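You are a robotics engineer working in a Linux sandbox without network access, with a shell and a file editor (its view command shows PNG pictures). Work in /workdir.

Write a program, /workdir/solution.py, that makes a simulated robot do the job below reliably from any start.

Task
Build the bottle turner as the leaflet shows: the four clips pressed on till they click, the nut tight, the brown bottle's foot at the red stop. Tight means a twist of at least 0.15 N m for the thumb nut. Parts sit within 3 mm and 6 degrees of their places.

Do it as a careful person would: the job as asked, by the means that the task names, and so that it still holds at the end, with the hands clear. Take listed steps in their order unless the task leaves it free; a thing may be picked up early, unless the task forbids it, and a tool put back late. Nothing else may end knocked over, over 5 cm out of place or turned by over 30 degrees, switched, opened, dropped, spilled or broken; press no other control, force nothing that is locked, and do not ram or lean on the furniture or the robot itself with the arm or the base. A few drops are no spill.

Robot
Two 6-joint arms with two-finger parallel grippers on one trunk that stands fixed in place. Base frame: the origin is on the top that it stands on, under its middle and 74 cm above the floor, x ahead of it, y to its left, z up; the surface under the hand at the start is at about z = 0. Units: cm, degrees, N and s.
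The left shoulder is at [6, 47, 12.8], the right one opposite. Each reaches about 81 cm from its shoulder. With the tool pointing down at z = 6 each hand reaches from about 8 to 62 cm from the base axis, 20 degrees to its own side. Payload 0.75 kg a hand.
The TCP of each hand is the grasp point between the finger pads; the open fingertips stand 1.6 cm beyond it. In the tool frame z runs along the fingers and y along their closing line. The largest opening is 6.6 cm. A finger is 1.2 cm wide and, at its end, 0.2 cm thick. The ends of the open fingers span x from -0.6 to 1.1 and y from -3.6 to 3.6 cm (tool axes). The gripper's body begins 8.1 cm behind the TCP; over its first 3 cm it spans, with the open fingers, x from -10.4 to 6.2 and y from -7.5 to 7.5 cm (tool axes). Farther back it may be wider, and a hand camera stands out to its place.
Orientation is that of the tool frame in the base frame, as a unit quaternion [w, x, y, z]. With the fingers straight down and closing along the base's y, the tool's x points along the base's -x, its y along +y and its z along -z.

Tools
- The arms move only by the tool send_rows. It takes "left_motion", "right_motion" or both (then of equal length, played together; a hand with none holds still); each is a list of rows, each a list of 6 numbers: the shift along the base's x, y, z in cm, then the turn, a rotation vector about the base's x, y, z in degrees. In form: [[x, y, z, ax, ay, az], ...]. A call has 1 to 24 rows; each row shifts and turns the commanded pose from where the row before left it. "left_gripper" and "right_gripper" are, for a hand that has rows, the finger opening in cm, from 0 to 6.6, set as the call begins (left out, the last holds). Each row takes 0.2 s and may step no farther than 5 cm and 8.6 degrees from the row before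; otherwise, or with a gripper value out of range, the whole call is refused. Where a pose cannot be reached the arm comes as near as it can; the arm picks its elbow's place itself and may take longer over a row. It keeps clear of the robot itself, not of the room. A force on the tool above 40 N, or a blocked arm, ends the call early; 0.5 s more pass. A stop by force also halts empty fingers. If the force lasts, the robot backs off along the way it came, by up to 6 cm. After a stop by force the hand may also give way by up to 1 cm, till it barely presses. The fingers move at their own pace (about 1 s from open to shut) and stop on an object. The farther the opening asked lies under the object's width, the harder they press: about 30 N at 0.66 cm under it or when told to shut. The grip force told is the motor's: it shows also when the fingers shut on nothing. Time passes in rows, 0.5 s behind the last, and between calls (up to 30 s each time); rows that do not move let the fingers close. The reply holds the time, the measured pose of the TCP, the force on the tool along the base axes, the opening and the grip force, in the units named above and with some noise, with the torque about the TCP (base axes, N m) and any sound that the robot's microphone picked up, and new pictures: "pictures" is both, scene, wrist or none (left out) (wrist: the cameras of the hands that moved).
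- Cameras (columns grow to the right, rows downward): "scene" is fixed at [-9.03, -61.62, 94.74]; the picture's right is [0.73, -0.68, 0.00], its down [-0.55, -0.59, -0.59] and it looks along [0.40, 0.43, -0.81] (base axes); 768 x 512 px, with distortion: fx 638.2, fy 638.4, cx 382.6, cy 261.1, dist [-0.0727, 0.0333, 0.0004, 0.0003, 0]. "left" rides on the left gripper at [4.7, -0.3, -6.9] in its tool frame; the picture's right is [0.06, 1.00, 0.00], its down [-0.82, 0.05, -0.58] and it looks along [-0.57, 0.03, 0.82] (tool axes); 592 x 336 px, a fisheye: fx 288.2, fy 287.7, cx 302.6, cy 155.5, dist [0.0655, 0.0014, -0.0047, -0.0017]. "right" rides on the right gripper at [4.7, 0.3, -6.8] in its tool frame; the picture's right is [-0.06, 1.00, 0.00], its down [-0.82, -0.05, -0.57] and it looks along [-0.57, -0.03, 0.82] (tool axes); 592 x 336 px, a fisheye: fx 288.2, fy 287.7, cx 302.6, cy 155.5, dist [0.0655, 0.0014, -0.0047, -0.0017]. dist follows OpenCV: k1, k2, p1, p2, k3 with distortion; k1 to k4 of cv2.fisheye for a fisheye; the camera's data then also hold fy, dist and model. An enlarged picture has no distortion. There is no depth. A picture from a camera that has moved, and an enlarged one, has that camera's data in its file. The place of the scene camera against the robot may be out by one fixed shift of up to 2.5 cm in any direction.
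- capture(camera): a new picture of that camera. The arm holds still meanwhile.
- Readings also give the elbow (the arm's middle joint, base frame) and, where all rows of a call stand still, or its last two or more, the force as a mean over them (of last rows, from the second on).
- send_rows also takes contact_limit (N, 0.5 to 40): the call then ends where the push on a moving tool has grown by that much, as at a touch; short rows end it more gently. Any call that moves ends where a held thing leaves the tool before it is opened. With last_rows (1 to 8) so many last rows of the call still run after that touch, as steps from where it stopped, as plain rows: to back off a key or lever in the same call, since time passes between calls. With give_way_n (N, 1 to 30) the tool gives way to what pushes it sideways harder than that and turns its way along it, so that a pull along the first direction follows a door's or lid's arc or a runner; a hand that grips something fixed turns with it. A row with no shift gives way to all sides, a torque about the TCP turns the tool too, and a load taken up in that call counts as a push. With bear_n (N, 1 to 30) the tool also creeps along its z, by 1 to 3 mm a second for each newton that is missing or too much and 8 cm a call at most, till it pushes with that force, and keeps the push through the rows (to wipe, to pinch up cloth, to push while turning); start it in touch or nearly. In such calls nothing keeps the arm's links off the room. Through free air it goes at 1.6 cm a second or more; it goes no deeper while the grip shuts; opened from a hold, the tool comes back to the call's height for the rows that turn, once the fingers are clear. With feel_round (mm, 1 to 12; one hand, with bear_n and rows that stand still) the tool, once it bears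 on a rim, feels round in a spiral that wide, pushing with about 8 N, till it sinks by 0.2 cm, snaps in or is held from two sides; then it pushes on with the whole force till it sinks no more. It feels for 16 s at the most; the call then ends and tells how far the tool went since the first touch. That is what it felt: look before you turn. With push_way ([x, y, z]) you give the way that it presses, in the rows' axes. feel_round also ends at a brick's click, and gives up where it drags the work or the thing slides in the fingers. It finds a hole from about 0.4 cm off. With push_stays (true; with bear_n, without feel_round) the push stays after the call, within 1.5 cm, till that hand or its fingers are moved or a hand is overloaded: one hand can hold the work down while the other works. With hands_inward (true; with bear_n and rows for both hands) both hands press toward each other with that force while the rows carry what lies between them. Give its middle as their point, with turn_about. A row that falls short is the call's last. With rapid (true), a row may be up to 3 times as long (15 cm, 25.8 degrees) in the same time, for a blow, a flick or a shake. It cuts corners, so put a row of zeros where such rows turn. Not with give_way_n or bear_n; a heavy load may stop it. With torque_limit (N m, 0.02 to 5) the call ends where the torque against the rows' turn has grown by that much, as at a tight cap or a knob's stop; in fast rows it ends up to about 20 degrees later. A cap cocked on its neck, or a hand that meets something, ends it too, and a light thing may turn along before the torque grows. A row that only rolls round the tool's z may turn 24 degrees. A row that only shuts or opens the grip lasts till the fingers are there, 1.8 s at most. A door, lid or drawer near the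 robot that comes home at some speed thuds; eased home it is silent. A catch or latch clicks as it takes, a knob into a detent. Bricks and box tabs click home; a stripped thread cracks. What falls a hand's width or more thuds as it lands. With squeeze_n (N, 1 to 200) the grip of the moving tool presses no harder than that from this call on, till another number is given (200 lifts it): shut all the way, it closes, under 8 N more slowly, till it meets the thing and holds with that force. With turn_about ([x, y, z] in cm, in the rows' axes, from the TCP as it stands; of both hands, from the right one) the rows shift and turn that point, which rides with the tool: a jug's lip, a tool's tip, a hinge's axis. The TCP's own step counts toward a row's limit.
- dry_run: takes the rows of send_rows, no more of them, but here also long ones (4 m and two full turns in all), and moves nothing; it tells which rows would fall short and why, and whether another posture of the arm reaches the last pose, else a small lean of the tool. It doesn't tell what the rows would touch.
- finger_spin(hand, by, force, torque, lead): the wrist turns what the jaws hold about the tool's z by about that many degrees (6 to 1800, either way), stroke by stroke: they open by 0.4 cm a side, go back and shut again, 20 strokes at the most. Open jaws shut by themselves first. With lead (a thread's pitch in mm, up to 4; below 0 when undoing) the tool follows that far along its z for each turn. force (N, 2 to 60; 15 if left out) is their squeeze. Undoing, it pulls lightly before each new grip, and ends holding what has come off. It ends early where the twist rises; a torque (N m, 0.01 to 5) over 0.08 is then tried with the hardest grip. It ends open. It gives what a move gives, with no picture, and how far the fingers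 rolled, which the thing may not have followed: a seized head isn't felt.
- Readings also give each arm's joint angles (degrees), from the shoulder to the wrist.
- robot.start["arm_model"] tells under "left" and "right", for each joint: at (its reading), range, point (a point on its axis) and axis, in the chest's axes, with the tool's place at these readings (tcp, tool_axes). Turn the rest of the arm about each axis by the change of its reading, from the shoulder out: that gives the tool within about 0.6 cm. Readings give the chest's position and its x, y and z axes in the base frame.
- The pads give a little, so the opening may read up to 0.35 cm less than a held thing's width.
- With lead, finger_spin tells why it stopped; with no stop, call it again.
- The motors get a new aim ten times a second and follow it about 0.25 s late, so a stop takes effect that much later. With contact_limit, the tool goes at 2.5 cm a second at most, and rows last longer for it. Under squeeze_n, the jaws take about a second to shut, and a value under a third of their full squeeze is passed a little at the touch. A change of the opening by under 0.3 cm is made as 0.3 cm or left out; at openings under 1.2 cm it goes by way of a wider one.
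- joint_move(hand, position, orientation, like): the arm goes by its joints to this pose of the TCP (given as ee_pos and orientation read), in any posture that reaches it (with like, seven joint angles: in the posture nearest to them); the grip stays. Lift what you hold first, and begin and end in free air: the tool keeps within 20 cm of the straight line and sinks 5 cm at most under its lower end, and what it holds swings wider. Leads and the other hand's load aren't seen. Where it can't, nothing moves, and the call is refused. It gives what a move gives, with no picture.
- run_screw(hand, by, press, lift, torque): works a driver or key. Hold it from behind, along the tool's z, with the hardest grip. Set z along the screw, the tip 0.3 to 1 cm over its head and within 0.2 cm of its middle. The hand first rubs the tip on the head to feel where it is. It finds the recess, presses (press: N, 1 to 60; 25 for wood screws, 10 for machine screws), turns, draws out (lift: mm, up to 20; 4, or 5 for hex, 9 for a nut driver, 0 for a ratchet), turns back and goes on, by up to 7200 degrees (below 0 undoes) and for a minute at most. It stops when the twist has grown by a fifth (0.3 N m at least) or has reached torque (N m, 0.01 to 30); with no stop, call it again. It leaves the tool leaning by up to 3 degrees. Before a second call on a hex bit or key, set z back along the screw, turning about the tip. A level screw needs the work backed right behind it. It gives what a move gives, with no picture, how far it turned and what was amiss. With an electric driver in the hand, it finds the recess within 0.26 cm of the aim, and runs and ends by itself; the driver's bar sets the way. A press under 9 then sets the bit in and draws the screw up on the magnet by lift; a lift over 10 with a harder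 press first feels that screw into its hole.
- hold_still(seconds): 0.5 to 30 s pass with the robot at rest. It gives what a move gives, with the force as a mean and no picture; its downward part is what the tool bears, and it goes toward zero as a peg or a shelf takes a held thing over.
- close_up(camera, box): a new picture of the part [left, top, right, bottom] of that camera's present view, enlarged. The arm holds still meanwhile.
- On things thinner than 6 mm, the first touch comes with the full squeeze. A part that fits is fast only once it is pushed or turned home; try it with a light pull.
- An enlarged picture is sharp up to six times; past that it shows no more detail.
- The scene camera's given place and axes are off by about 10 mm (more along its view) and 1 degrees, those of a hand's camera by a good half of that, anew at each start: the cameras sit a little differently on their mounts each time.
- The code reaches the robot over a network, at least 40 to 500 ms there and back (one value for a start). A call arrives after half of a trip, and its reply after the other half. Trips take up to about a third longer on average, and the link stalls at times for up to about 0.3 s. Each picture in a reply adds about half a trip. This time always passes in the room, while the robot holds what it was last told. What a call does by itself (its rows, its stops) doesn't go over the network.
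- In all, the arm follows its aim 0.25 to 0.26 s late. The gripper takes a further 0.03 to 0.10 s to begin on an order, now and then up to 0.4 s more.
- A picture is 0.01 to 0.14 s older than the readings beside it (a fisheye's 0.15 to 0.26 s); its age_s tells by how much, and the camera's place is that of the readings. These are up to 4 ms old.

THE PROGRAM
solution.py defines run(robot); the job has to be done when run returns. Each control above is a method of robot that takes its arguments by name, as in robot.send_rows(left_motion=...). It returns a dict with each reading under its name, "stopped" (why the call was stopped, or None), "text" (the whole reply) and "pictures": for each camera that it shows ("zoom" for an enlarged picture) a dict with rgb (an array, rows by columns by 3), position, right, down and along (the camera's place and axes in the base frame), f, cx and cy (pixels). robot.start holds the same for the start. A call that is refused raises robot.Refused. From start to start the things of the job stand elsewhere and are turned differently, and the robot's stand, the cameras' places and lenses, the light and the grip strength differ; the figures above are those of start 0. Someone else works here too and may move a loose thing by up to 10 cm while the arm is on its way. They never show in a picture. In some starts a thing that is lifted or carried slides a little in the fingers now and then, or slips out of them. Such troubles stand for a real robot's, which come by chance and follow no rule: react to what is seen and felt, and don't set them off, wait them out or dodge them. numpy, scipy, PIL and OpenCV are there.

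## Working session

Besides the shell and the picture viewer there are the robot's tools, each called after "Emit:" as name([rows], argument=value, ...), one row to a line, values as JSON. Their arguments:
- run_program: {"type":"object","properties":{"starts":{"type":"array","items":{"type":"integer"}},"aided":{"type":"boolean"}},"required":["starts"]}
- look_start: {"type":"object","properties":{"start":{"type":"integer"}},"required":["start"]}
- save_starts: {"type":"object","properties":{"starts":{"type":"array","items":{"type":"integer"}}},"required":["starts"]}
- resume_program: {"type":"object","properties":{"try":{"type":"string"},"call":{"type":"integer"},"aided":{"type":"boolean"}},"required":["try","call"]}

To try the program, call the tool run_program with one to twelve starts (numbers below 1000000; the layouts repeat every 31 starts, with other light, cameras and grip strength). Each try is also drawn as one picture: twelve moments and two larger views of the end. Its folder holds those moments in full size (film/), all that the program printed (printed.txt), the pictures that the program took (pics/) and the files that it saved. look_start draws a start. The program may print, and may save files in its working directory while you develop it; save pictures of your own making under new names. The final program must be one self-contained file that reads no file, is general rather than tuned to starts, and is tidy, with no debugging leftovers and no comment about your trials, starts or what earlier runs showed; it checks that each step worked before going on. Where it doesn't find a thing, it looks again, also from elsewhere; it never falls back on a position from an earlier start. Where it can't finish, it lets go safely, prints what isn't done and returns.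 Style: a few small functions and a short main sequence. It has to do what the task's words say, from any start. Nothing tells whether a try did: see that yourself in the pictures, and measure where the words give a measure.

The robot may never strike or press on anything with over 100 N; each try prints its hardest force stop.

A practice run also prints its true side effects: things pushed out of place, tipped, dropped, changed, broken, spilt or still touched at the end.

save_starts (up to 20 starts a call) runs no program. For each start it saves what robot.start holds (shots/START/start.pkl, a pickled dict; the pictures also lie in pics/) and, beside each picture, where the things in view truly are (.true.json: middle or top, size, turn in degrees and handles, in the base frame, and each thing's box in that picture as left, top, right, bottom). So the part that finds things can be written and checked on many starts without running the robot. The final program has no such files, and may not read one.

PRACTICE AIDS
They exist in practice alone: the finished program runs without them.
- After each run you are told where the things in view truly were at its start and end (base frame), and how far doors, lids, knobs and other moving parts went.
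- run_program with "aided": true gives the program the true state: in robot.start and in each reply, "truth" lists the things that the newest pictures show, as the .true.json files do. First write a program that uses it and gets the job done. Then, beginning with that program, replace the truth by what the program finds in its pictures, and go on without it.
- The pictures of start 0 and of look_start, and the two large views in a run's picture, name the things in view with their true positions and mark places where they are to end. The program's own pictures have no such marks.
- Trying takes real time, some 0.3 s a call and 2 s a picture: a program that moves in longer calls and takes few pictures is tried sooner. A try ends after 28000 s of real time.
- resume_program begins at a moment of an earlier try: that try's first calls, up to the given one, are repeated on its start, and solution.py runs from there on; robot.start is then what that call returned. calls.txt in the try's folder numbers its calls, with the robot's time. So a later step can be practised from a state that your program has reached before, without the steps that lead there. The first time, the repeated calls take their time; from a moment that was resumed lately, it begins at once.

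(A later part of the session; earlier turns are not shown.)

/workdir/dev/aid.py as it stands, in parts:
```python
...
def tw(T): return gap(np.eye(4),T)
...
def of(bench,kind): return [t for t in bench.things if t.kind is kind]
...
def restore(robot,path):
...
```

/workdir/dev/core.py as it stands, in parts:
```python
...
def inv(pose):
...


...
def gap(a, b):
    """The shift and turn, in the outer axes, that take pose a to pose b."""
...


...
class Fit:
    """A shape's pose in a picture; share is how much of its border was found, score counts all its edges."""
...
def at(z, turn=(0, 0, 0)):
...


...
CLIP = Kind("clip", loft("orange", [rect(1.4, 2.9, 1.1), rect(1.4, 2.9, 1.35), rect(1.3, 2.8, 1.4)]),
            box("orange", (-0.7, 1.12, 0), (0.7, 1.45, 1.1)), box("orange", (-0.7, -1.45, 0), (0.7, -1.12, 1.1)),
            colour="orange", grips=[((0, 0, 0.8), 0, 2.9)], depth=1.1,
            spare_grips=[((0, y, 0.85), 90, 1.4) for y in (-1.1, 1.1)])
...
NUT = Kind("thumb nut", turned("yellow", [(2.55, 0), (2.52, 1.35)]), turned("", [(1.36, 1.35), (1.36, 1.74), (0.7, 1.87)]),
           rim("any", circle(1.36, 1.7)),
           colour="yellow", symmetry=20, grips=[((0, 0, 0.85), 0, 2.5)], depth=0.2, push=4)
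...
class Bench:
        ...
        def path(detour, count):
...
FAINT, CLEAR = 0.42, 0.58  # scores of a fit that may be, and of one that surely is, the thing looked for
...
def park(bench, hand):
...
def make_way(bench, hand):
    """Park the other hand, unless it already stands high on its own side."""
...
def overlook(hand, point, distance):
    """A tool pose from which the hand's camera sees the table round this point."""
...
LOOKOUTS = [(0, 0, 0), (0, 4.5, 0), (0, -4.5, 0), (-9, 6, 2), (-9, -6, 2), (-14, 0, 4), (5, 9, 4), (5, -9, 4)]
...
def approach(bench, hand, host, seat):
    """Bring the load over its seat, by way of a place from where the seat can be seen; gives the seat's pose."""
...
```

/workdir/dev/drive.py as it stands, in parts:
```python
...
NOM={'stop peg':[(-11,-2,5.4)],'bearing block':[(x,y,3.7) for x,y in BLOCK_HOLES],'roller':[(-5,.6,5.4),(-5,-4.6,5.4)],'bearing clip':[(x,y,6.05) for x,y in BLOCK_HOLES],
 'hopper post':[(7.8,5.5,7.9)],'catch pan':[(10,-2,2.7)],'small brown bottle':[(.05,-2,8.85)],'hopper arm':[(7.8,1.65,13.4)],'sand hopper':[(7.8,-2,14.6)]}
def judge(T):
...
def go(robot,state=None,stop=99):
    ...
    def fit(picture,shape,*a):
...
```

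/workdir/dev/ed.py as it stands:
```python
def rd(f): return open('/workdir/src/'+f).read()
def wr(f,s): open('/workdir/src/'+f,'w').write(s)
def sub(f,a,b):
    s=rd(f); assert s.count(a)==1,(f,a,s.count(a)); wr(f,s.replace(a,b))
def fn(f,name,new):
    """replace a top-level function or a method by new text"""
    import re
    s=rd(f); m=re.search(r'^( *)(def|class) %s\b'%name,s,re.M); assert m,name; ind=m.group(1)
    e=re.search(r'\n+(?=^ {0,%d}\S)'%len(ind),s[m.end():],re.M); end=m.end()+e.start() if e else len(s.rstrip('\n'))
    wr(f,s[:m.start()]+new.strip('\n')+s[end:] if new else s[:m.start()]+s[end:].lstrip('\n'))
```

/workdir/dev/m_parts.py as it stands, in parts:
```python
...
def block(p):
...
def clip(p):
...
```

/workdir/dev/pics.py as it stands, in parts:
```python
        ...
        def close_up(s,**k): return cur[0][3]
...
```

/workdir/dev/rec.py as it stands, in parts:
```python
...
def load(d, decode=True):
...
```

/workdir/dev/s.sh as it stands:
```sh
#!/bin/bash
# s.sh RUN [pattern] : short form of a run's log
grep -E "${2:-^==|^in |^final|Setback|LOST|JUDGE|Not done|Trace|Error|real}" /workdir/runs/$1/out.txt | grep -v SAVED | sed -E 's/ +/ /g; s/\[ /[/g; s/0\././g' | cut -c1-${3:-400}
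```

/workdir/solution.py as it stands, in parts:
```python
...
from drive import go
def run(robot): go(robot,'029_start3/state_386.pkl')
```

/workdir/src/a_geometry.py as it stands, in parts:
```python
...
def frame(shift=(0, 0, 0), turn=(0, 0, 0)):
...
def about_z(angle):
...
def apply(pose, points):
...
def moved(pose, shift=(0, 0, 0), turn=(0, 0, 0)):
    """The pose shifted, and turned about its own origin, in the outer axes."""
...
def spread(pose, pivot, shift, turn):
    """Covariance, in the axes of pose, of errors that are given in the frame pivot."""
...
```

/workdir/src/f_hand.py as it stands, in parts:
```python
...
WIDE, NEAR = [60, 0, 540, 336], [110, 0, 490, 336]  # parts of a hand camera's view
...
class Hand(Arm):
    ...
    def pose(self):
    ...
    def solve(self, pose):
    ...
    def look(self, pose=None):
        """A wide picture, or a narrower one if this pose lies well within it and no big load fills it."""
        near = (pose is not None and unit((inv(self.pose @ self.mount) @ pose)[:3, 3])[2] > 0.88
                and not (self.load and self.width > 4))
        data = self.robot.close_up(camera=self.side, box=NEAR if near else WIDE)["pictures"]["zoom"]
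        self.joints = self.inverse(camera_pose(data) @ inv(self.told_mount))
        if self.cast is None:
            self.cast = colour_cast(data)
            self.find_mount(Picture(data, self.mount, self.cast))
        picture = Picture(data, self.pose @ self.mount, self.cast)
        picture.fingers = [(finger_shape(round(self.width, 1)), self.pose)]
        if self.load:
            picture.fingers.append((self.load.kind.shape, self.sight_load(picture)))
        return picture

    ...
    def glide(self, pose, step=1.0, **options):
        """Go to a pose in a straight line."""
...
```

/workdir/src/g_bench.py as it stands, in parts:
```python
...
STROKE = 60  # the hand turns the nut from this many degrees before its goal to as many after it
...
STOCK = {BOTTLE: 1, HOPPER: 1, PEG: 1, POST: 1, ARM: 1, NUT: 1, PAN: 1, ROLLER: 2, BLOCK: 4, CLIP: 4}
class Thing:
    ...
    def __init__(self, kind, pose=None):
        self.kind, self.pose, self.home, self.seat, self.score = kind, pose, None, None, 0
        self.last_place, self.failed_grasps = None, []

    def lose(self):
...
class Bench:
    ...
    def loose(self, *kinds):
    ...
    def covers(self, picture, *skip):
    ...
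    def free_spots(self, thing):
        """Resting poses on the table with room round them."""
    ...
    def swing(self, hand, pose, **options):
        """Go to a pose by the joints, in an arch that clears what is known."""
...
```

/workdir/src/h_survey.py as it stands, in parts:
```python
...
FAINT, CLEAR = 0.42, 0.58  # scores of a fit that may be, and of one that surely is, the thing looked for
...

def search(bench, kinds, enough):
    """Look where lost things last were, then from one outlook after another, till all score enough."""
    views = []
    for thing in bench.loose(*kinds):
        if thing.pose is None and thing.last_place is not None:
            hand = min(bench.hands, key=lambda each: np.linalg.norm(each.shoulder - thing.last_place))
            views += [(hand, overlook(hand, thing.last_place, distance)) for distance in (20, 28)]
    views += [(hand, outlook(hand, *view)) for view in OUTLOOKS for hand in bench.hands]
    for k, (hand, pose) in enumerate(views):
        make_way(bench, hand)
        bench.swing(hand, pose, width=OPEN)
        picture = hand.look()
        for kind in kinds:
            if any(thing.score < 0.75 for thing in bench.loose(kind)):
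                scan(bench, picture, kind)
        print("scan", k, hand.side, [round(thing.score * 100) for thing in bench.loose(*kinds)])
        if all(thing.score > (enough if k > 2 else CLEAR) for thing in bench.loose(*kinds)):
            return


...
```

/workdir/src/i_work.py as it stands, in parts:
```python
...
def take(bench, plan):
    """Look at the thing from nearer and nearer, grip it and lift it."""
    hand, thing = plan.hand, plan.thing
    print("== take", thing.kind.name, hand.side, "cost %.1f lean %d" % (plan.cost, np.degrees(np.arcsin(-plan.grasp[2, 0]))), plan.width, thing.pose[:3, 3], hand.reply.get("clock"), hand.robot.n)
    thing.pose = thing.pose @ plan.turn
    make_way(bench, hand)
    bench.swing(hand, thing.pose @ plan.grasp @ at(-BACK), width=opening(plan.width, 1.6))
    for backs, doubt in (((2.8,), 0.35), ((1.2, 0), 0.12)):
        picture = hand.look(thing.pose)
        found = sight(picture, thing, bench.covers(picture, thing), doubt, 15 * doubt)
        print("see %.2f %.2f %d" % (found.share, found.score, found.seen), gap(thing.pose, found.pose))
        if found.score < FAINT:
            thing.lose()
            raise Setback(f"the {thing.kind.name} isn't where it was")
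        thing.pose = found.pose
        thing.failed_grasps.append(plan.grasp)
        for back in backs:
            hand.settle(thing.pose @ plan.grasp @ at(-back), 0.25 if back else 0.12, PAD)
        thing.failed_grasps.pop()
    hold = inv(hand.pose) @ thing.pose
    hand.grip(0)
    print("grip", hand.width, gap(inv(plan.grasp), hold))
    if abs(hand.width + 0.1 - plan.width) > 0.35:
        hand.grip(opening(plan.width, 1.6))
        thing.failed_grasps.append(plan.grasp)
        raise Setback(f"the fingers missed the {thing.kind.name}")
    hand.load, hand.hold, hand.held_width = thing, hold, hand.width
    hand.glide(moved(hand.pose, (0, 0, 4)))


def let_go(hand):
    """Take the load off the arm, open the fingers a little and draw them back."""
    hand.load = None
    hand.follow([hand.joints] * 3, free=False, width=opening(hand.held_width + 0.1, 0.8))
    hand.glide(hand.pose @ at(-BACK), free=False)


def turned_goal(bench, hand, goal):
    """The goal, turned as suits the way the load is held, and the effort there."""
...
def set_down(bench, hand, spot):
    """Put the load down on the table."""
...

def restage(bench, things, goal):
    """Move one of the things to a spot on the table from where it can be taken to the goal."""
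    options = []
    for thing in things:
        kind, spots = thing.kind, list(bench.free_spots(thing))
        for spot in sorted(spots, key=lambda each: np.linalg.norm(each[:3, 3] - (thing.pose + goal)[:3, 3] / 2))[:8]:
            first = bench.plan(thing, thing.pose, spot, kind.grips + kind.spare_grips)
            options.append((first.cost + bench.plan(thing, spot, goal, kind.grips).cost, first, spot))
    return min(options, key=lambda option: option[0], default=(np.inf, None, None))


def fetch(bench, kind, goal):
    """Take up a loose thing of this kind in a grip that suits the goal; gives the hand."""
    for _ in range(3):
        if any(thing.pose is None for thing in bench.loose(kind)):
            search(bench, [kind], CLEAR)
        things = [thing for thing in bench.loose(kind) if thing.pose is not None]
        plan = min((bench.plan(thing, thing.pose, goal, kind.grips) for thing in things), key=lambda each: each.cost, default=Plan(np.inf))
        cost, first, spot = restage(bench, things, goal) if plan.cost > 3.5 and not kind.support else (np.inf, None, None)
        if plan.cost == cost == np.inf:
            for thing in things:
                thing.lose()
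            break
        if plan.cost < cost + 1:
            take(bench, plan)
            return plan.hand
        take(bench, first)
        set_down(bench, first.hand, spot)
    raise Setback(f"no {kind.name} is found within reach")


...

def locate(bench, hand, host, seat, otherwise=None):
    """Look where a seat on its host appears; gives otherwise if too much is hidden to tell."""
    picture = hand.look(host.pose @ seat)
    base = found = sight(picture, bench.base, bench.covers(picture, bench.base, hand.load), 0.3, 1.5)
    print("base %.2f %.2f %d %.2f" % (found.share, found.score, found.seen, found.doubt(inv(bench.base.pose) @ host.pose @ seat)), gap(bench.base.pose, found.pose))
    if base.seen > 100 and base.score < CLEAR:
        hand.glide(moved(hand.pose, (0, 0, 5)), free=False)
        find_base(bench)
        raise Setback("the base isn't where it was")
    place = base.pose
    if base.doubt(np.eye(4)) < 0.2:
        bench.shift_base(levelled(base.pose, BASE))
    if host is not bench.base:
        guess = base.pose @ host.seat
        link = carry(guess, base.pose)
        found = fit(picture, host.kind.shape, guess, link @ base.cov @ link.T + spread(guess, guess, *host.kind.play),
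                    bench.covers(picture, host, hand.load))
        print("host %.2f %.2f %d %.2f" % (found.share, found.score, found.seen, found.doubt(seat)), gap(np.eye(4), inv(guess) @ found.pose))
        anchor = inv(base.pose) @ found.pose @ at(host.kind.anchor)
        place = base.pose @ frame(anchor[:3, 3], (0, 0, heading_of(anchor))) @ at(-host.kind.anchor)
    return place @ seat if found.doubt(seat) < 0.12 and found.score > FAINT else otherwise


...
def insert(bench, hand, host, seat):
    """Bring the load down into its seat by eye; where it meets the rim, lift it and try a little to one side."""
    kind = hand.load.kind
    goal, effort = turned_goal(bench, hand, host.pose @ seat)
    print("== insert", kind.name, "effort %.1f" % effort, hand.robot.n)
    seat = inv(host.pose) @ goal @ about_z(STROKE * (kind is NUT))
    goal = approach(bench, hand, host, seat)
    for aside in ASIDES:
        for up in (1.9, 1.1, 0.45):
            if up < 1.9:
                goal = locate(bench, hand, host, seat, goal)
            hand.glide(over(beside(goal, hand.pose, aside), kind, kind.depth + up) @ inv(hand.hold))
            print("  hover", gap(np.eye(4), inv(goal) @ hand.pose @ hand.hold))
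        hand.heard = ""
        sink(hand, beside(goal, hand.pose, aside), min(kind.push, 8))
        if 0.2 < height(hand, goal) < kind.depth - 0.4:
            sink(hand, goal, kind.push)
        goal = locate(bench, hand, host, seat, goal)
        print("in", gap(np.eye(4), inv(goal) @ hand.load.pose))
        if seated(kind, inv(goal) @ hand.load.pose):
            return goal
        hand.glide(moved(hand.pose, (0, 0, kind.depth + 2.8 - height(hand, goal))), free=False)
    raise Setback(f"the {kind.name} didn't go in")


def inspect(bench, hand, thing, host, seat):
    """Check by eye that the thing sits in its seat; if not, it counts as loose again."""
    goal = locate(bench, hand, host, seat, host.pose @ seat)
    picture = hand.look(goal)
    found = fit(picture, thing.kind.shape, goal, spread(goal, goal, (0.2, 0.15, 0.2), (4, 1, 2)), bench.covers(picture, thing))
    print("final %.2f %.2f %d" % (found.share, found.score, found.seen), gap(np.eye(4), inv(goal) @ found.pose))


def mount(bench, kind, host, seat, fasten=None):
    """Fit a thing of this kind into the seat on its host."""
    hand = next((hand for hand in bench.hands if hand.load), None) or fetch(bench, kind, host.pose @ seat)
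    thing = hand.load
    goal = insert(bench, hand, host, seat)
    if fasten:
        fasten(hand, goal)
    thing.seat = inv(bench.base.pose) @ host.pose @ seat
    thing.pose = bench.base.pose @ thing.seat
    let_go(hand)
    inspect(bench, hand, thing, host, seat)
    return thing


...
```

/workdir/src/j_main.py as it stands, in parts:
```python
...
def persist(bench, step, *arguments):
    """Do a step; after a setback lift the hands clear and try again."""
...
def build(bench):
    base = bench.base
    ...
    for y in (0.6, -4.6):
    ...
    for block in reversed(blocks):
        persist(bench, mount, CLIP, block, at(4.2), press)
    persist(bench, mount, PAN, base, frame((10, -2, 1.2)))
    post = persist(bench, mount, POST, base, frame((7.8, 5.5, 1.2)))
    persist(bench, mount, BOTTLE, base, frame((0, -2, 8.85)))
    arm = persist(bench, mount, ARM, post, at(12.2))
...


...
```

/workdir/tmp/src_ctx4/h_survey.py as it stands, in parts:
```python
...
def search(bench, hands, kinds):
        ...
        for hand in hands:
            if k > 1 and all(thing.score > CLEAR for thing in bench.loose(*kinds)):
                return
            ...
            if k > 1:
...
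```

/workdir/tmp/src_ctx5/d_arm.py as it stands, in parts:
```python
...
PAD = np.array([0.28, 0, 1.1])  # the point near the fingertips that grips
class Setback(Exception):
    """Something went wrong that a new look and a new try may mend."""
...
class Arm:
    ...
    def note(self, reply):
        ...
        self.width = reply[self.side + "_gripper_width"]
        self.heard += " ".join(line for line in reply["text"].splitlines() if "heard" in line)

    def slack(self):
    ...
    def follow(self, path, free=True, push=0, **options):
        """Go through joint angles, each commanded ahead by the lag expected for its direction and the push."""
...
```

```bash
cd /workdir; dev/s.sh 030_start3 "^==|^in |^final|Setback|LOST|JUDGE|Not done|Trace|Error|real|^base|^host|sink|hover" | awk '/tighten/{t=1} /== take hopper right/{t=0} !(t&&/^base/) && !/== take/' | awk '!/sink 0/ || ++k%3==0'
```

```text
== insert bottle effort .1 395
base .98 .98 248 .08 [-.08 -.1 .02 -.04 .07 -.05]
 hover [1.14 . 5.4 .08 -.26 -.16]
base 1.00 1.00 254 .35 [.01 -. -.01 .01 -. .06]
 hover [.97 .06 4.6 .2 .15 -.14]
base 1.00 1.00 286 .35 [.04 -.01 -.01 -.02 -.01 -. ]
 hover [.76 -.06 4.18 -.39 .13 .19]
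 sink 0 [.62 -. 2.73 -. -.04 -.02] [-.7, -.8, -.4] 
 sink 0 [.26 .02 1.12 -.02 -.03 .03] [1.6, 1.3, 2.7] 
 sink 0 [.02 . .11 -.02 -.19 .03] [-1.0, -1.9, 2.5] 
base 1.00 1.00 358 .24 [.05 -.02 .01 -.03 -.02 -.05]
in [.06 -.08 .13 -.07 -.17 .03]
base 1.00 1.00 642 .08 [.01 .03 .05 .04 .09 .04]
final .46 .55 954 [.1 .09 -.03 -1.41 .01 .1 ]
== insert hopper arm effort .4 426
base 1.00 1.00 174 .35 [.08 -.02 .01 -. -.04 .01]
host .00 .00 0 .42 [. . . . . .]
base 1.00 1.00 389 .14 [.12 . .02 .07 . .12]
host .51 .55 41 .07 [.01 .01 -.01 -.37 .07 -.1 ]
 hover [.01 -.01 3.79 -.07 .06 -.03]
base 1.00 1.00 174 .35 [.04 -.01 .01 . -.02 -.16]
host .00 .00 0 .41 [. . . . . .]
 hover [.05 -.01 3.26 .13 -.02 .04]
base 1.00 1.00 177 .35 [.03 -. . .01 -.01 -.19]
host .00 .00 0 .41 [. . . . . .]
 hover [-.01 . 2.58 -. -.13 .2 ]
 sink 0 [-.03 -.01 1.55 -.04 .12 .27] [.1, 1.7, 4.0] 
 sink 0 [.03 . .13 .1 -. .04] [.0, 1.2, 3.5] 
 sink 4 [-.02 .12 -.08 .67 .21 -. ] [1.0, 3.0, 13.3] 
 sink 8 [-.02 .1 -.09 .52 .24 .26] [1.1, 4.1, 18.5] 
base 1.00 1.00 304 .17 [.04 .01 .01 .06 .01 -.17]
host .00 .00 0 .27 [. . . . . .]
in [-.02 .07 -.07 .64 .3 .16]
base 1.00 1.00 394 .16 [-.03 -.04 -. -. .03 .04]
host .00 .00 0 .27 [. . . . . .]
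final .95 .95 621 [.06 -.06 .07 6.45 .07 -.01]
== insert thumb nut effort .2 461
base .93 .94 799 .07 [-.13 .03 .04 .01 .19 .09]
host .88 .80 582 .02 [-. -.23 .04 6.98 .49 .13]
 hover [-.02 -.08 1.35 .48 .18 .09]
base .92 .89 1023 .07 [.03 .01 -.02 -.07 .38 -.02]
host .99 .84 428 .02 [.02 -.27 .11 6.8 1.16 .23]
 hover [.06 .12 1.82 -.32 -.4 .06]
base .93 .93 826 .07 [-.02 -. .01 -.02 .26 -.05]
host 1.00 .83 491 .02 [-. -.24 .06 6.79 .85 .22]
 hover [.04 .02 .97 -.42 -.1 .19]
 sink 0 [.04 .04 .65 -.06 -.02 .22] [-.7, -.9, 1.4] 
 sink 0 [.04 -.12 .03 -.4 -.1 .04] [12.2, 14.6, 3.5] 
 sink 4 [.03 -.12 .01 -.37 .05 .04] [2.2, .4, 1.6] 
base .93 .91 1035 .06 [.02 . -.03 -.05 .34 -.01]
host 1.00 .85 380 .03 [.03 -.27 .1 6.68 1.58 .31]
in [.02 . -.02 -.8 -.1 .04]
base 1.00 1.00 437 .12 [.11 .01 .01 .04 -.04 .09]
host .97 .97 345 .12 [.01 -.03 .06 6.56 .06 .03]
final .60 .65 229 [-.02 .03 -.02 .62 -.36 -.2 ]
== tighten cost .2 lean 6 480
host 1.00 .85 383 .02 [-.01 -.23 .02 6.66 .83 .27]
host .99 .86 391 .02 [.03 -.27 .1 6.66 -1.29 .17]
host .97 .86 360 .02 [.02 -.23 .07 6.69 -1.21 .2 ]
host .98 .86 373 .02 [.01 -.24 .09 6.73 -1.22 .19]
host .98 .87 359 .02 [.02 -.28 .13 6.9 -.92 .19]
host .98 .86 368 .02 [.02 -.23 .07 6.75 -1. .18]
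host .99 .86 368 .02 [-.01 -.24 .09 6.79 -1.03 .17]
host .99 .86 356 .02 [.02 -.24 .1 6.97 -.97 .1 ]
host .97 .86 358 .02 [-. -.24 .09 6.93 -1.07 .12]
host .97 .86 372 .02 [.03 -.27 .12 6.24 -1.21 .12]
host .97 .85 356 .02 [.03 -.23 .02 5.46 .85 -.15]
host .99 .86 356 .02 [.08 -.25 .09 4.75 -1.12 -.45]
host .99 .84 324 .02 [.02 -.2 .04 3.8 -.87 -.36]
host .99 .87 328 .02 [.06 -.2 -. 2.96 1.03 -.52]
host .96 .85 331 .02 [.07 -.25 .03 2.28 1.03 -.61]
host .96 .87 322 .02 [.05 -.19 -.02 1.29 .93 -.57]
host .96 .87 338 .02 [.03 .01 -.06 -.1 1.08 -2.24]
host .97 .88 362 .01 [. -.15 -.08 .47 .84 -.73]
== insert hopper effort .0 601
base 1.00 1.00 556 .06 [.08 .06 . . .02 .05]
host .95 .83 301 .05 [-.01 . -.04 .21 -.26 -.15]
 hover [-.09 .01 3.89 .18 .21 .08]
base 1.00 1.00 573 .06 [.01 -.01 -. -.01 .07 -.03]
host .94 .82 286 .04 [.01 -.01 -.01 . .02 -.12]
 hover [.08 .1 3.19 .06 -.16 -.16]
base 1.00 .99 578 .06 [-.01 -.02 .01 -.03 .06 -.03]
host .91 .80 288 .04 [.01 -.03 .01 -.19 .22 -.08]
 hover [.08 .02 2.47 -.02 -.08 .2 ]
 sink 0 [.03 -.05 1.37 .06 .02 -.07] [7.8, 13.5, 4.1] 
 sink 0 [.01 .16 -.17 .27 -.36 -.09] [1.6, 7.1, 16.8] 
 sink 4 [-.03 .21 -.21 .46 -.45 .2 ] [2.0, 9.5, 21.6] 
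base 1.00 1.00 617 .06 [.01 -.02 -.02 .01 .08 .01]
host .98 .84 223 .10 [.01 -.3 .01 .81 .17 -.49]
in [-.01 .01 -.17 .36 -.58 .47]
base 1.00 .99 634 .05 [. .05 .02 .03 .11 .03]
host .96 .85 227 .08 [-. -.11 -.04 1.53 -.51 -1. ]
final .75 .81 462 [.05 -.08 -.01 .85 .01 .09]
JUDGE(mm) 15 bloc -0,0,0 y-1 t0; bloc -0,-1,1 y0 t4; bloc -1,1,1 y0 t4; roll -1,2,0 y1 t8; roll -0,-1,0 y-1 t15; bott 1,-0,-2 y0 t4; peg -0,-0,0 t0; post -1,-1,0 y0 t1; arm -0,-2,-1 y-1 t1; hopp -2,-3,-1 t1 !!; pan -1,-1,0 y0 t0; clip -1,2,0 y1 t4; clip -0,0,-0 y1 t0; clip -0,-3,0 y0 t4 !!; clip -0,0,-0 y-1 t0
real 316 s
```

```bash
cd /workdir/dev; python3 - <<'E'
from ed import *
sub('d_arm.py','''        self.heard += " ".join(line for line in reply["text"].splitlines() if "heard" in line)
''','''        self.listen(reply)

    def listen(self, reply):
        self.heard += " ".join(line for line in reply["text"].splitlines() if "heard" in line)
''')
sub('f_hand.py','''        data = self.robot.close_up(camera=self.side, box=NEAR if near else WIDE)["pictures"]["zoom"]
''','''        reply = self.robot.close_up(camera=self.side, box=NEAR if near else WIDE)
        self.listen(reply)
        data = reply["pictures"]["zoom"]
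''')
sub('g_bench.py','self.last_place, self.failed_grasps = None, []','self.last_place, self.failed_grasps, self.snapped = None, [], False')
sub('i_work.py','''def restage(''','''def put_aside(bench, hand):
    """Put the load back on its support, or on a free spot of the table."""
    spots = bench.free_spots(hand.load) if hand.load.home is None else [hand.load.home]
    set_down(bench, hand, min(spots, key=lambda spot: turned_goal(bench, hand, spot)[1]))


def restage(''')
sub('i_work.py','''    seat = inv(host.pose) @ goal @ about_z(STROKE * (kind is NUT))
''','''    if effort == np.inf:
        put_aside(bench, hand)
        raise Setback(f"the {kind.name} needs another grip")
    seat = inv(host.pose) @ goal @ about_z(STROKE * (kind is NUT))
''')
sub('i_work.py','''    raise Setback(f"the {kind.name} didn't go in")''','''    put_aside(bench, hand)
    raise Setback(f"the {kind.name} didn't go in")''')
sub('i_work.py','''        hand.heard = ""
''','')
sub('i_work.py','''def locate(bench, hand, host, seat, otherwise=None):
    """Look where a seat on its host appears; gives otherwise if too much is hidden to tell."""
    picture = hand.look(host.pose @ seat)
''','''def locate(bench, hand, host, seat, otherwise=None, picture=None):
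    """Look where a seat on its host appears; gives otherwise if too much is hidden to tell."""
    picture = picture or hand.look(host.pose @ seat)
''')
fn('i_work.py','seated','''
def seated(kind, miss, tilt=5):
    """Whether a thing that is off its seat by this pose sits well."""
    miss = gap(np.eye(4), miss)
    return abs(miss[:3]).max() < 0.3 and np.linalg.norm(miss[3:5 if kind.symmetry < 90 else 6]) < tilt
''')
fn('i_work.py','inspect','''
def inspect(bench, hand, thing, host, seat):
    """Check by eye, from two places if need be, that the thing sits in its seat; if not, it counts as loose again."""
    for again in (False, True):
        if again:
            bench.swing(hand, overlook(hand, thing.pose[:3, 3], thing.pose[2, 3] + thing.kind.shape.high[2] + 8))
        picture = hand.look(thing.pose)
        goal = locate(bench, hand, host, seat, host.pose @ seat, picture)
        found = fit(picture, thing.kind.shape, goal, spread(goal, goal, (0.2, 0.15, 0.2), (4, 1, 2)), bench.covers(picture, thing))
        print("final %.2f %.2f %d" % (found.share, found.score, found.seen), gap(np.eye(4), inv(goal) @ found.pose))
        if found.score > FAINT and seated(thing.kind, inv(goal) @ found.pose, 9):
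            return
    thing.lose()
    if found.score > FAINT:
        thing.pose = found.pose
    raise Setback(f"the {thing.kind.name} didn't stay in its place")
''')
sub('i_work.py','''    thing = hand.load
    goal = insert(bench, hand, host, seat)
''','''    thing, hand.heard = hand.load, ""
    goal = insert(bench, hand, host, seat)
''')
sub('i_work.py','''    let_go(hand)
    inspect(''','''    let_go(hand)
    thing.snapped = "snap" in hand.heard
    inspect(''')
fn('i_work.py','press','''
def bear_down(hand):
    """Press straight down, harder and harder, till something snaps."""
    start = aim = hand.pose
    for force in (6, 14, 22, 28, 34, 40):
        hand.follow([hand.solve(aim)] * 2, free=False, push=force)
        drift = apply(hand.pose, PAD) - apply(start, PAD)
        print("  press", force, drift, gap(start, hand.pose)[3:], hand.reply[hand.side + "_ft_force"], hand.reply["stopped"] or "", hand.heard)
        if "snap" in hand.heard or hand.reply["stopped"] or np.linalg.norm(drift) > 0.6:
            break
        aim = moved(aim, -drift * [0.6, 0.6, 0])
    hand.follow([hand.solve(start)] * 2, free=False)


def press(bench, clip, block):
    """Set the fingertips on the clip and press it till it snaps."""
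    if clip.snapped:
        return
    plan = bench.plan(clip, clip.pose, clip.pose, [((0, 0, 1.9), 0, 1.2)])
    hand, grasp, seat = plan.hand, plan.turn @ plan.grasp, inv(block.seat) @ clip.seat
    tip = np.array([0.28 - 0.5 * np.sign(round(grasp[2, 0], 3)), 0, 1.55])
    grasp = moved(grasp, [0, 0, 1.4] - apply(grasp, tip))
    print("== press", hand.side, "cost %.1f lean %d" % (plan.cost, np.degrees(np.arcsin(-plan.grasp[2, 0]))), hand.robot.n)
    make_way(bench, hand, clip.pose @ at(4) @ grasp)
    bench.swing(hand, clip.pose @ at(4) @ grasp, width=2.8)
    goal = locate(bench, hand, block, seat, clip.pose)
    hand.glide(goal @ at(2) @ grasp, width=1.6)
    goal = locate(bench, hand, block, seat, goal)
    for up in (1, 0.4):
        hand.glide(goal @ at(up) @ grasp)
    hand.heard = ""
    hand.glide(goal @ at(-0.1) @ grasp, free=False)
    print("  touch", gap(np.eye(4), inv(goal) @ hand.pose @ inv(grasp)))
    bear_down(hand)
    hand.glide(moved(hand.pose, (0, 0, 5)), free=False)
    clip.snapped = "snap" in hand.heard
    if not clip.snapped:
        raise Setback("a clip didn't click")
'''.replace(', clip.pose @ at(4) @ grasp)\n    bench.swing',')\n    bench.swing'))
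sub('j_main.py','''        persist(bench, mount, CLIP, block, at(4.2), press)
''','''        clip = persist(bench, mount, CLIP, block, at(4.2))
        persist(bench, press, clip, block)
''')
sub('j_main.py','frame((0, -2, 8.85))','frame((-0.1, -2, 8.8))')
fn('j_main.py','run','''
def withdraw(bench):
    """Put down what is held, and park both hands."""
    for hand in bench.hands:
        try:
            if hand.load:
                put_aside(bench, hand)
            park(bench, hand)
        except Setback as setback:
            print(f"While withdrawing, {setback}.")


def run(robot):
    bench = Bench(robot)
    try:
        persist(bench, survey_base)
        persist(bench, search, list(STOCK), FAINT)
        build(bench)
    except GiveUp as reason:
        print(f"Not done: {reason}. Still to fit:", ", ".join(thing.kind.name for thing in bench.loose(*STOCK)))
    withdraw(bench)
''')
E
cd ..; python3 build.py; sed -i 's/(.05,-2,8.85)/(-.05,-2,8.65)/' dev/drive.py;  sed -i 's#029_start3/state_386#027_start12/state_127#' solution.py
```

```text
(no output)
```

Emit:
resume_program(try="027_start12", call=127, aided=true)

```text
start 12: the program ran to its end; ended at 1121 s after 544 calls; force stops 0; side effects: none; picture: runs/031_start12/film.png
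truly, at the start (base frame, cm): turner base middle [32.5, 5.6, 2.3], turned -84.0 degrees; bearing block middle [18.1, 34.1, 2.5], turned -77.0 degrees; bearing block middle [18.2, 27.2, 2.5], turned -125.0 degrees; bearing block middle [35.6, 38.2, 2.5], turned -76.0 degrees; bearing block middle [43.9, 25.1, 2.5], turned -78.0 degrees; roller middle [43.8, 39.2, 2.3], turned -88.0 degrees; roller middle [50.2, 39.4, 2.3], turned -88.0 degrees; small brown bottle middle [54.3, -32.3, 3.7], turned -73.0 degrees; stop peg middle [36.4, -22.3, 4.7], turned 79.0 degrees; hopper post middle [35.1, -28.9, 7.2], turned -101.0 degrees; hopper arm middle [26.2, -29.0, 0.6], turned 179.0 degrees; sand hopper middle [33.7, -36.6, 3.7], turned 79.0 degrees; catch pan middle [15.0, -20.4, 1.5], turned -98.0 degrees; bearing clip middle [35.7, 44.9, 0.7], turned -84.0 degrees; bearing clip middle [33.5, 26.3, 0.7], turned -86.0 degrees; bearing clip middle [23.0, 33.0, 0.7], turned -86.0 degrees
truly, at the end (base frame, cm): turner base middle [32.5, 5.6, 2.3], turned -84.0 degrees; bearing block middle [33.6, 2.3, 3.8], turned -84.0 degrees; bearing block middle [31.7, 19.0, 3.7], turned -83.0 degrees; bearing block middle [26.4, 18.4, 3.7], turned -84.0 degrees; bearing block middle [28.2, 1.7, 3.7], turned -84.0 degrees; roller middle [32.7, 10.5, 5.4], turned -83.0 degrees; roller middle [27.3, 9.9, 5.4], turned -84.0 degrees; small brown bottle middle [30.6, 5.3, 8.6], turned -83.0 degrees; stop peg middle [29.3, 16.3, 5.4], turned 154.0 degrees; hopper post middle [38.7, -1.6, 7.9], turned -84.0 degrees; hopper arm middle [34.8, -2.1, 13.3], turned -83.0 degrees; sand hopper middle [31.2, -2.6, 14.5], turned 115.0 degrees; catch pan middle [31.6, -4.6, 2.7], turned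 -84.0 degrees; bearing clip middle [28.2, 1.7, 6.0], turned -84.0 degrees; bearing clip middle [31.7, 19.0, 6.0], turned -82.0 degrees; bearing clip middle [33.7, 2.3, 6.1], turned -84.0 degrees
```

```bash
cd /workdir; dev/s.sh 031_start12 "^==|^in |^final|Setback|LOST|JUDGE|Not done|Trace|Error|real|press|touch|File"
```

```text
== take stop peg right cost 1.4 lean 36 1.8 [35.93 -23.04 .5 ] 244.7 127
== insert stop peg effort .0 137
in [-. .01 -.07 -.02 -1.73 .38]
final 1.00 .78 145 [-.11 .05 -.16 -.19 -.22 -.03]
== take roller left cost .4 lean 0 2.8 [44.23 38.58 2.3 ] 251.7 156
== insert roller effort .0 166
in [.02 -.01 -.02 -.02 .17 .11]
final 1.00 .99 668 [.02 -.01 -.02 .1 .09 .07]
== take roller left cost .3 lean 0 2.8 [5.67 38.74 2.3 ] 337.6 189
== insert roller effort .0 197
in [.11 -.02 .01 -.09 .22 .13]
final .96 .97 666 [.11 -.03 -.02 .6 -.04 .13]
== take clip left cost 1.9 lean 12 2.9 [32.15 33.36 . ] 374.1 218
== insert clip effort 1.5 226
in [.06 .01 -.14 .18 -1.07 -.06]
final .77 .61 206 [.02 . -.1 -.56 -.71 .47]
== take clip left cost 2.0 lean 12 2.9 [33.75 25.64 . ] 408.8 244
== insert clip effort 1.6 252
in [-.06 .01 .03 .04 -.42 -.24]
final .91 .68 208 [.08 . -.01 -.77 -.41 .6 ]
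== press left cost 1.9 lean 18 271
 touch [.16 .09 .1 .35 -.11 -.25]
 press 6 [-.06 .06 -.02] [.23 .28 .11] [-1.9, 2.2, 3.5] 
 press 14 [-.04 .1 -.02] [.32 .16 -.12] [.2, .4, 9.5] 
 press 22 [-.04 .07 -.16] [.55 .41 -.15] [-6.9, 7.7, 2.8] heard: snap
== take clip left cost 1.8 lean 0 2.9 [36.41 44.77 . ] 459.2 283
== insert clip effort .7 291
in [.24 . .02 .11 -.8 .02]
final .94 .71 221 [.09 -.01 -.13 .93 .06 -.66]
== press right cost .9 lean 6 311
 touch [-.08 .04 .26 .04 .08 -.26]
 press 6 [-.02 -.17 -.07] [-.41 .07 . ] [-2.0, -2.2, -.1] 
 press 14 [-.04 -.2 -.33] [-.9 .22 .01] [-3.8, -9.6, 11.2] 
 press 22 [-.04 -.24 -.44] [-1.24 .37 .01] [-4.9, -1.2, 17.8] heard: snap
Setback: no clip is found within reach.
== take clip left cost 1.2 lean 0 2.9 [23.31 32.62 . ] 547.2 333
Setback: the clip isn't where it was.
== take clip left cost 1.1 lean 0 2.9 [19.1 27.99 . ] 561.0 340
== insert clip effort .8 348
in [.25 .01 .13 -.53 -.43 .06]
final .87 .68 208 [.08 .01 -.15 -.78 .06 1.06]
== press left cost 1.0 lean 6 369
 touch [.03 .03 .08 -.03 -.14 .02]
 press 6 [-.03 .04 -.01] [-.01 .16 -.01] [-.5, 1.7, 1.8] 
 press 14 [-.05 .09 -.06] [.23 .25 -.02] [-4.7, 8.6, 14.3] 
 press 22 [-.06 .11 -.15] [.31 .33 -.02] [-5.2, 8.7, 22.4] heard: snap
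== take catch pan right cost .4 lean 0 5.6 [14.7 -2.67 . ] 542.4 381
== insert catch pan effort .4 391
in [-.02 .01 -.07 -.11 -.12 .02]
final .84 .81 1478 [.01 .01 -.06 .16 -.42 -.09]
== take hopper post right cost .2 lean 12 1.8 [34.69 -29.52 .5 ] 659.6 411
== insert hopper post effort .1 420
in [.08 -.02 .05 -.45 -.89 .13]
final .97 .83 338 [-.02 .02 -.01 -.05 -.07 -.49]
== take bottle right cost .6 lean 18 5.8 [53.86 -33.18 3.7 ] 704.0 443
== insert bottle effort .2 451
in [.16 .06 .03 .09 .17 -.21]
final .41 .51 896 [.01 -.02 -.12 .85 .36 .42]
== take hopper arm right cost 1.4 lean 18 3 [25.48 -33.36 .6 ] 747.9 474
== insert hopper arm effort .4 483
in [-.05 -.06 -.18 .27 .28 -.12]
final .95 .94 604 [.06 -.05 .01 6.82 .14 .06]
== take thumb nut right cost 2.3 lean 24 2.5 [19.41 -39.68 . ] 80.6 510
== insert thumb nut effort .2 520
in [.01 .01 -.09 -.65 -1.2 .5 ]
final .62 .64 230 [.03 -.06 -. .66 .03 -.16]
== tighten cost .7 lean 18 538
== take hopper right cost .1 lean 6 5 [32.94 -36.99 .5 ] 1072.1 638
== insert hopper effort .0 647
in [-.03 -.02 -.07 .16 -.38 .56]
final .80 .82 440 [.09 .01 .07 .67 -.2 -.3 ]
JUDGE(mm) 15 bloc -0,1,1 y0 t4; bloc -0,0,0 y1 t0; bloc 0,-1,0 y0 t0; bloc 0,-1,0 y0 t1; roll 1,1,0 y1 t15; roll 2,-1,0 y0 t9; bott 1,1,-1 y1 t4; peg 0,-1,0 t0; post 0,-1,0 y0 t1; arm 1,-2,-1 y1 t1; hopp 2,-2,-1 t1; pan 1,0,0 y0 t0; clip 0,-1,-0 y0 t1; clip -0,0,-0 y2 t0; clip 0,2,0 y0 t4
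real 683 s
```

```bash
cd /workdir; sed -i 's#s/0\\././g#s/\\b0\\././g#' dev/s.sh; grep "^scan" runs/027_start12/out.txt runs/031_start12/out.txt | cut -c1-140; cd dev; python3 - <<'E'
from aid import *
b,_=restore(None,'../runs/031_start12/state_127.pkl')
for t in of(b,CLIP): print(tw(t.pose),t.score)
E
```

```text
runs/027_start12/out.txt:scan 0 left [0, 0, 0, 46, 0, 49, 0, 73, 62, 73, 80, 79, 72, 87, 83, 0, 0]
runs/027_start12/out.txt:scan 1 right [0, 65, 75, 68, 93, 58, 90, 73, 62, 73, 80, 79, 72, 87, 83, 48, 46]
runs/027_start12/out.txt:scan 2 left [0, 65, 75, 68, 93, 58, 90, 88, 88, 73, 80, 79, 74, 87, 83, 48, 73]
runs/027_start12/out.txt:scan 3 right [81, 91, 75, 68, 93, 58, 90, 88, 88, 73, 80, 79, 74, 87, 83, 48, 73]
runs/031_start12/out.txt:scan 0 right [46]
runs/031_start12/out.txt:scan 1 right [46]
runs/031_start12/out.txt:scan 2 left [83]
runs/031_start12/out.txt:scan 0 left [76]
[ 32.15  33.36   0.     0.     0.   108.74] 0.8726985337433891
[33.75 25.64  0.    0.    0.   92.  ] 0.8319306060220738
[ 52.47 -25.22   0.     0.     0.    46.46] 0.47556993186394986
[36.41 44.77  0.    0.    0.   95.07] 0.7340178281440233
```

```bash
cd /workdir/dev; python3 - <<'E'
from ed import *
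sub('h_survey.py','def search(bench, kinds, enough):','def search(bench, kinds):')
sub('h_survey.py','till all score enough','till all are clearly seen')
sub('h_survey.py','thing.score > (enough if k > 2 else CLEAR) for','thing.score > CLEAR for')
sub('j_main.py','list(STOCK), FAINT)','list(STOCK))')
sub('i_work.py','''        if any(thing.pose is None for thing in bench.loose(kind)):
            search(bench, [kind], CLEAR)
        things = [thing for thing in bench.loose(kind) if thing.pose is not None]
''','''        if any(thing.pose is None for thing in bench.loose(kind)):
            search(bench, [kind])
        things = [thing for thing in bench.loose(kind) if thing.pose is not None]
        things = [thing for thing in things if thing.score > CLEAR] or things
''')
E
cd ..; python3 build.py; cat > solution.py <<'E'
import sys; sys.path.insert(0,'/workdir/dev')
from drive import go
def run(robot): go(robot)
E
df -h /workdir | tail -1; du -sh runs
```

```text
/dev/vda        252G  2.8G   79G   4% /
1.2G	runs
```

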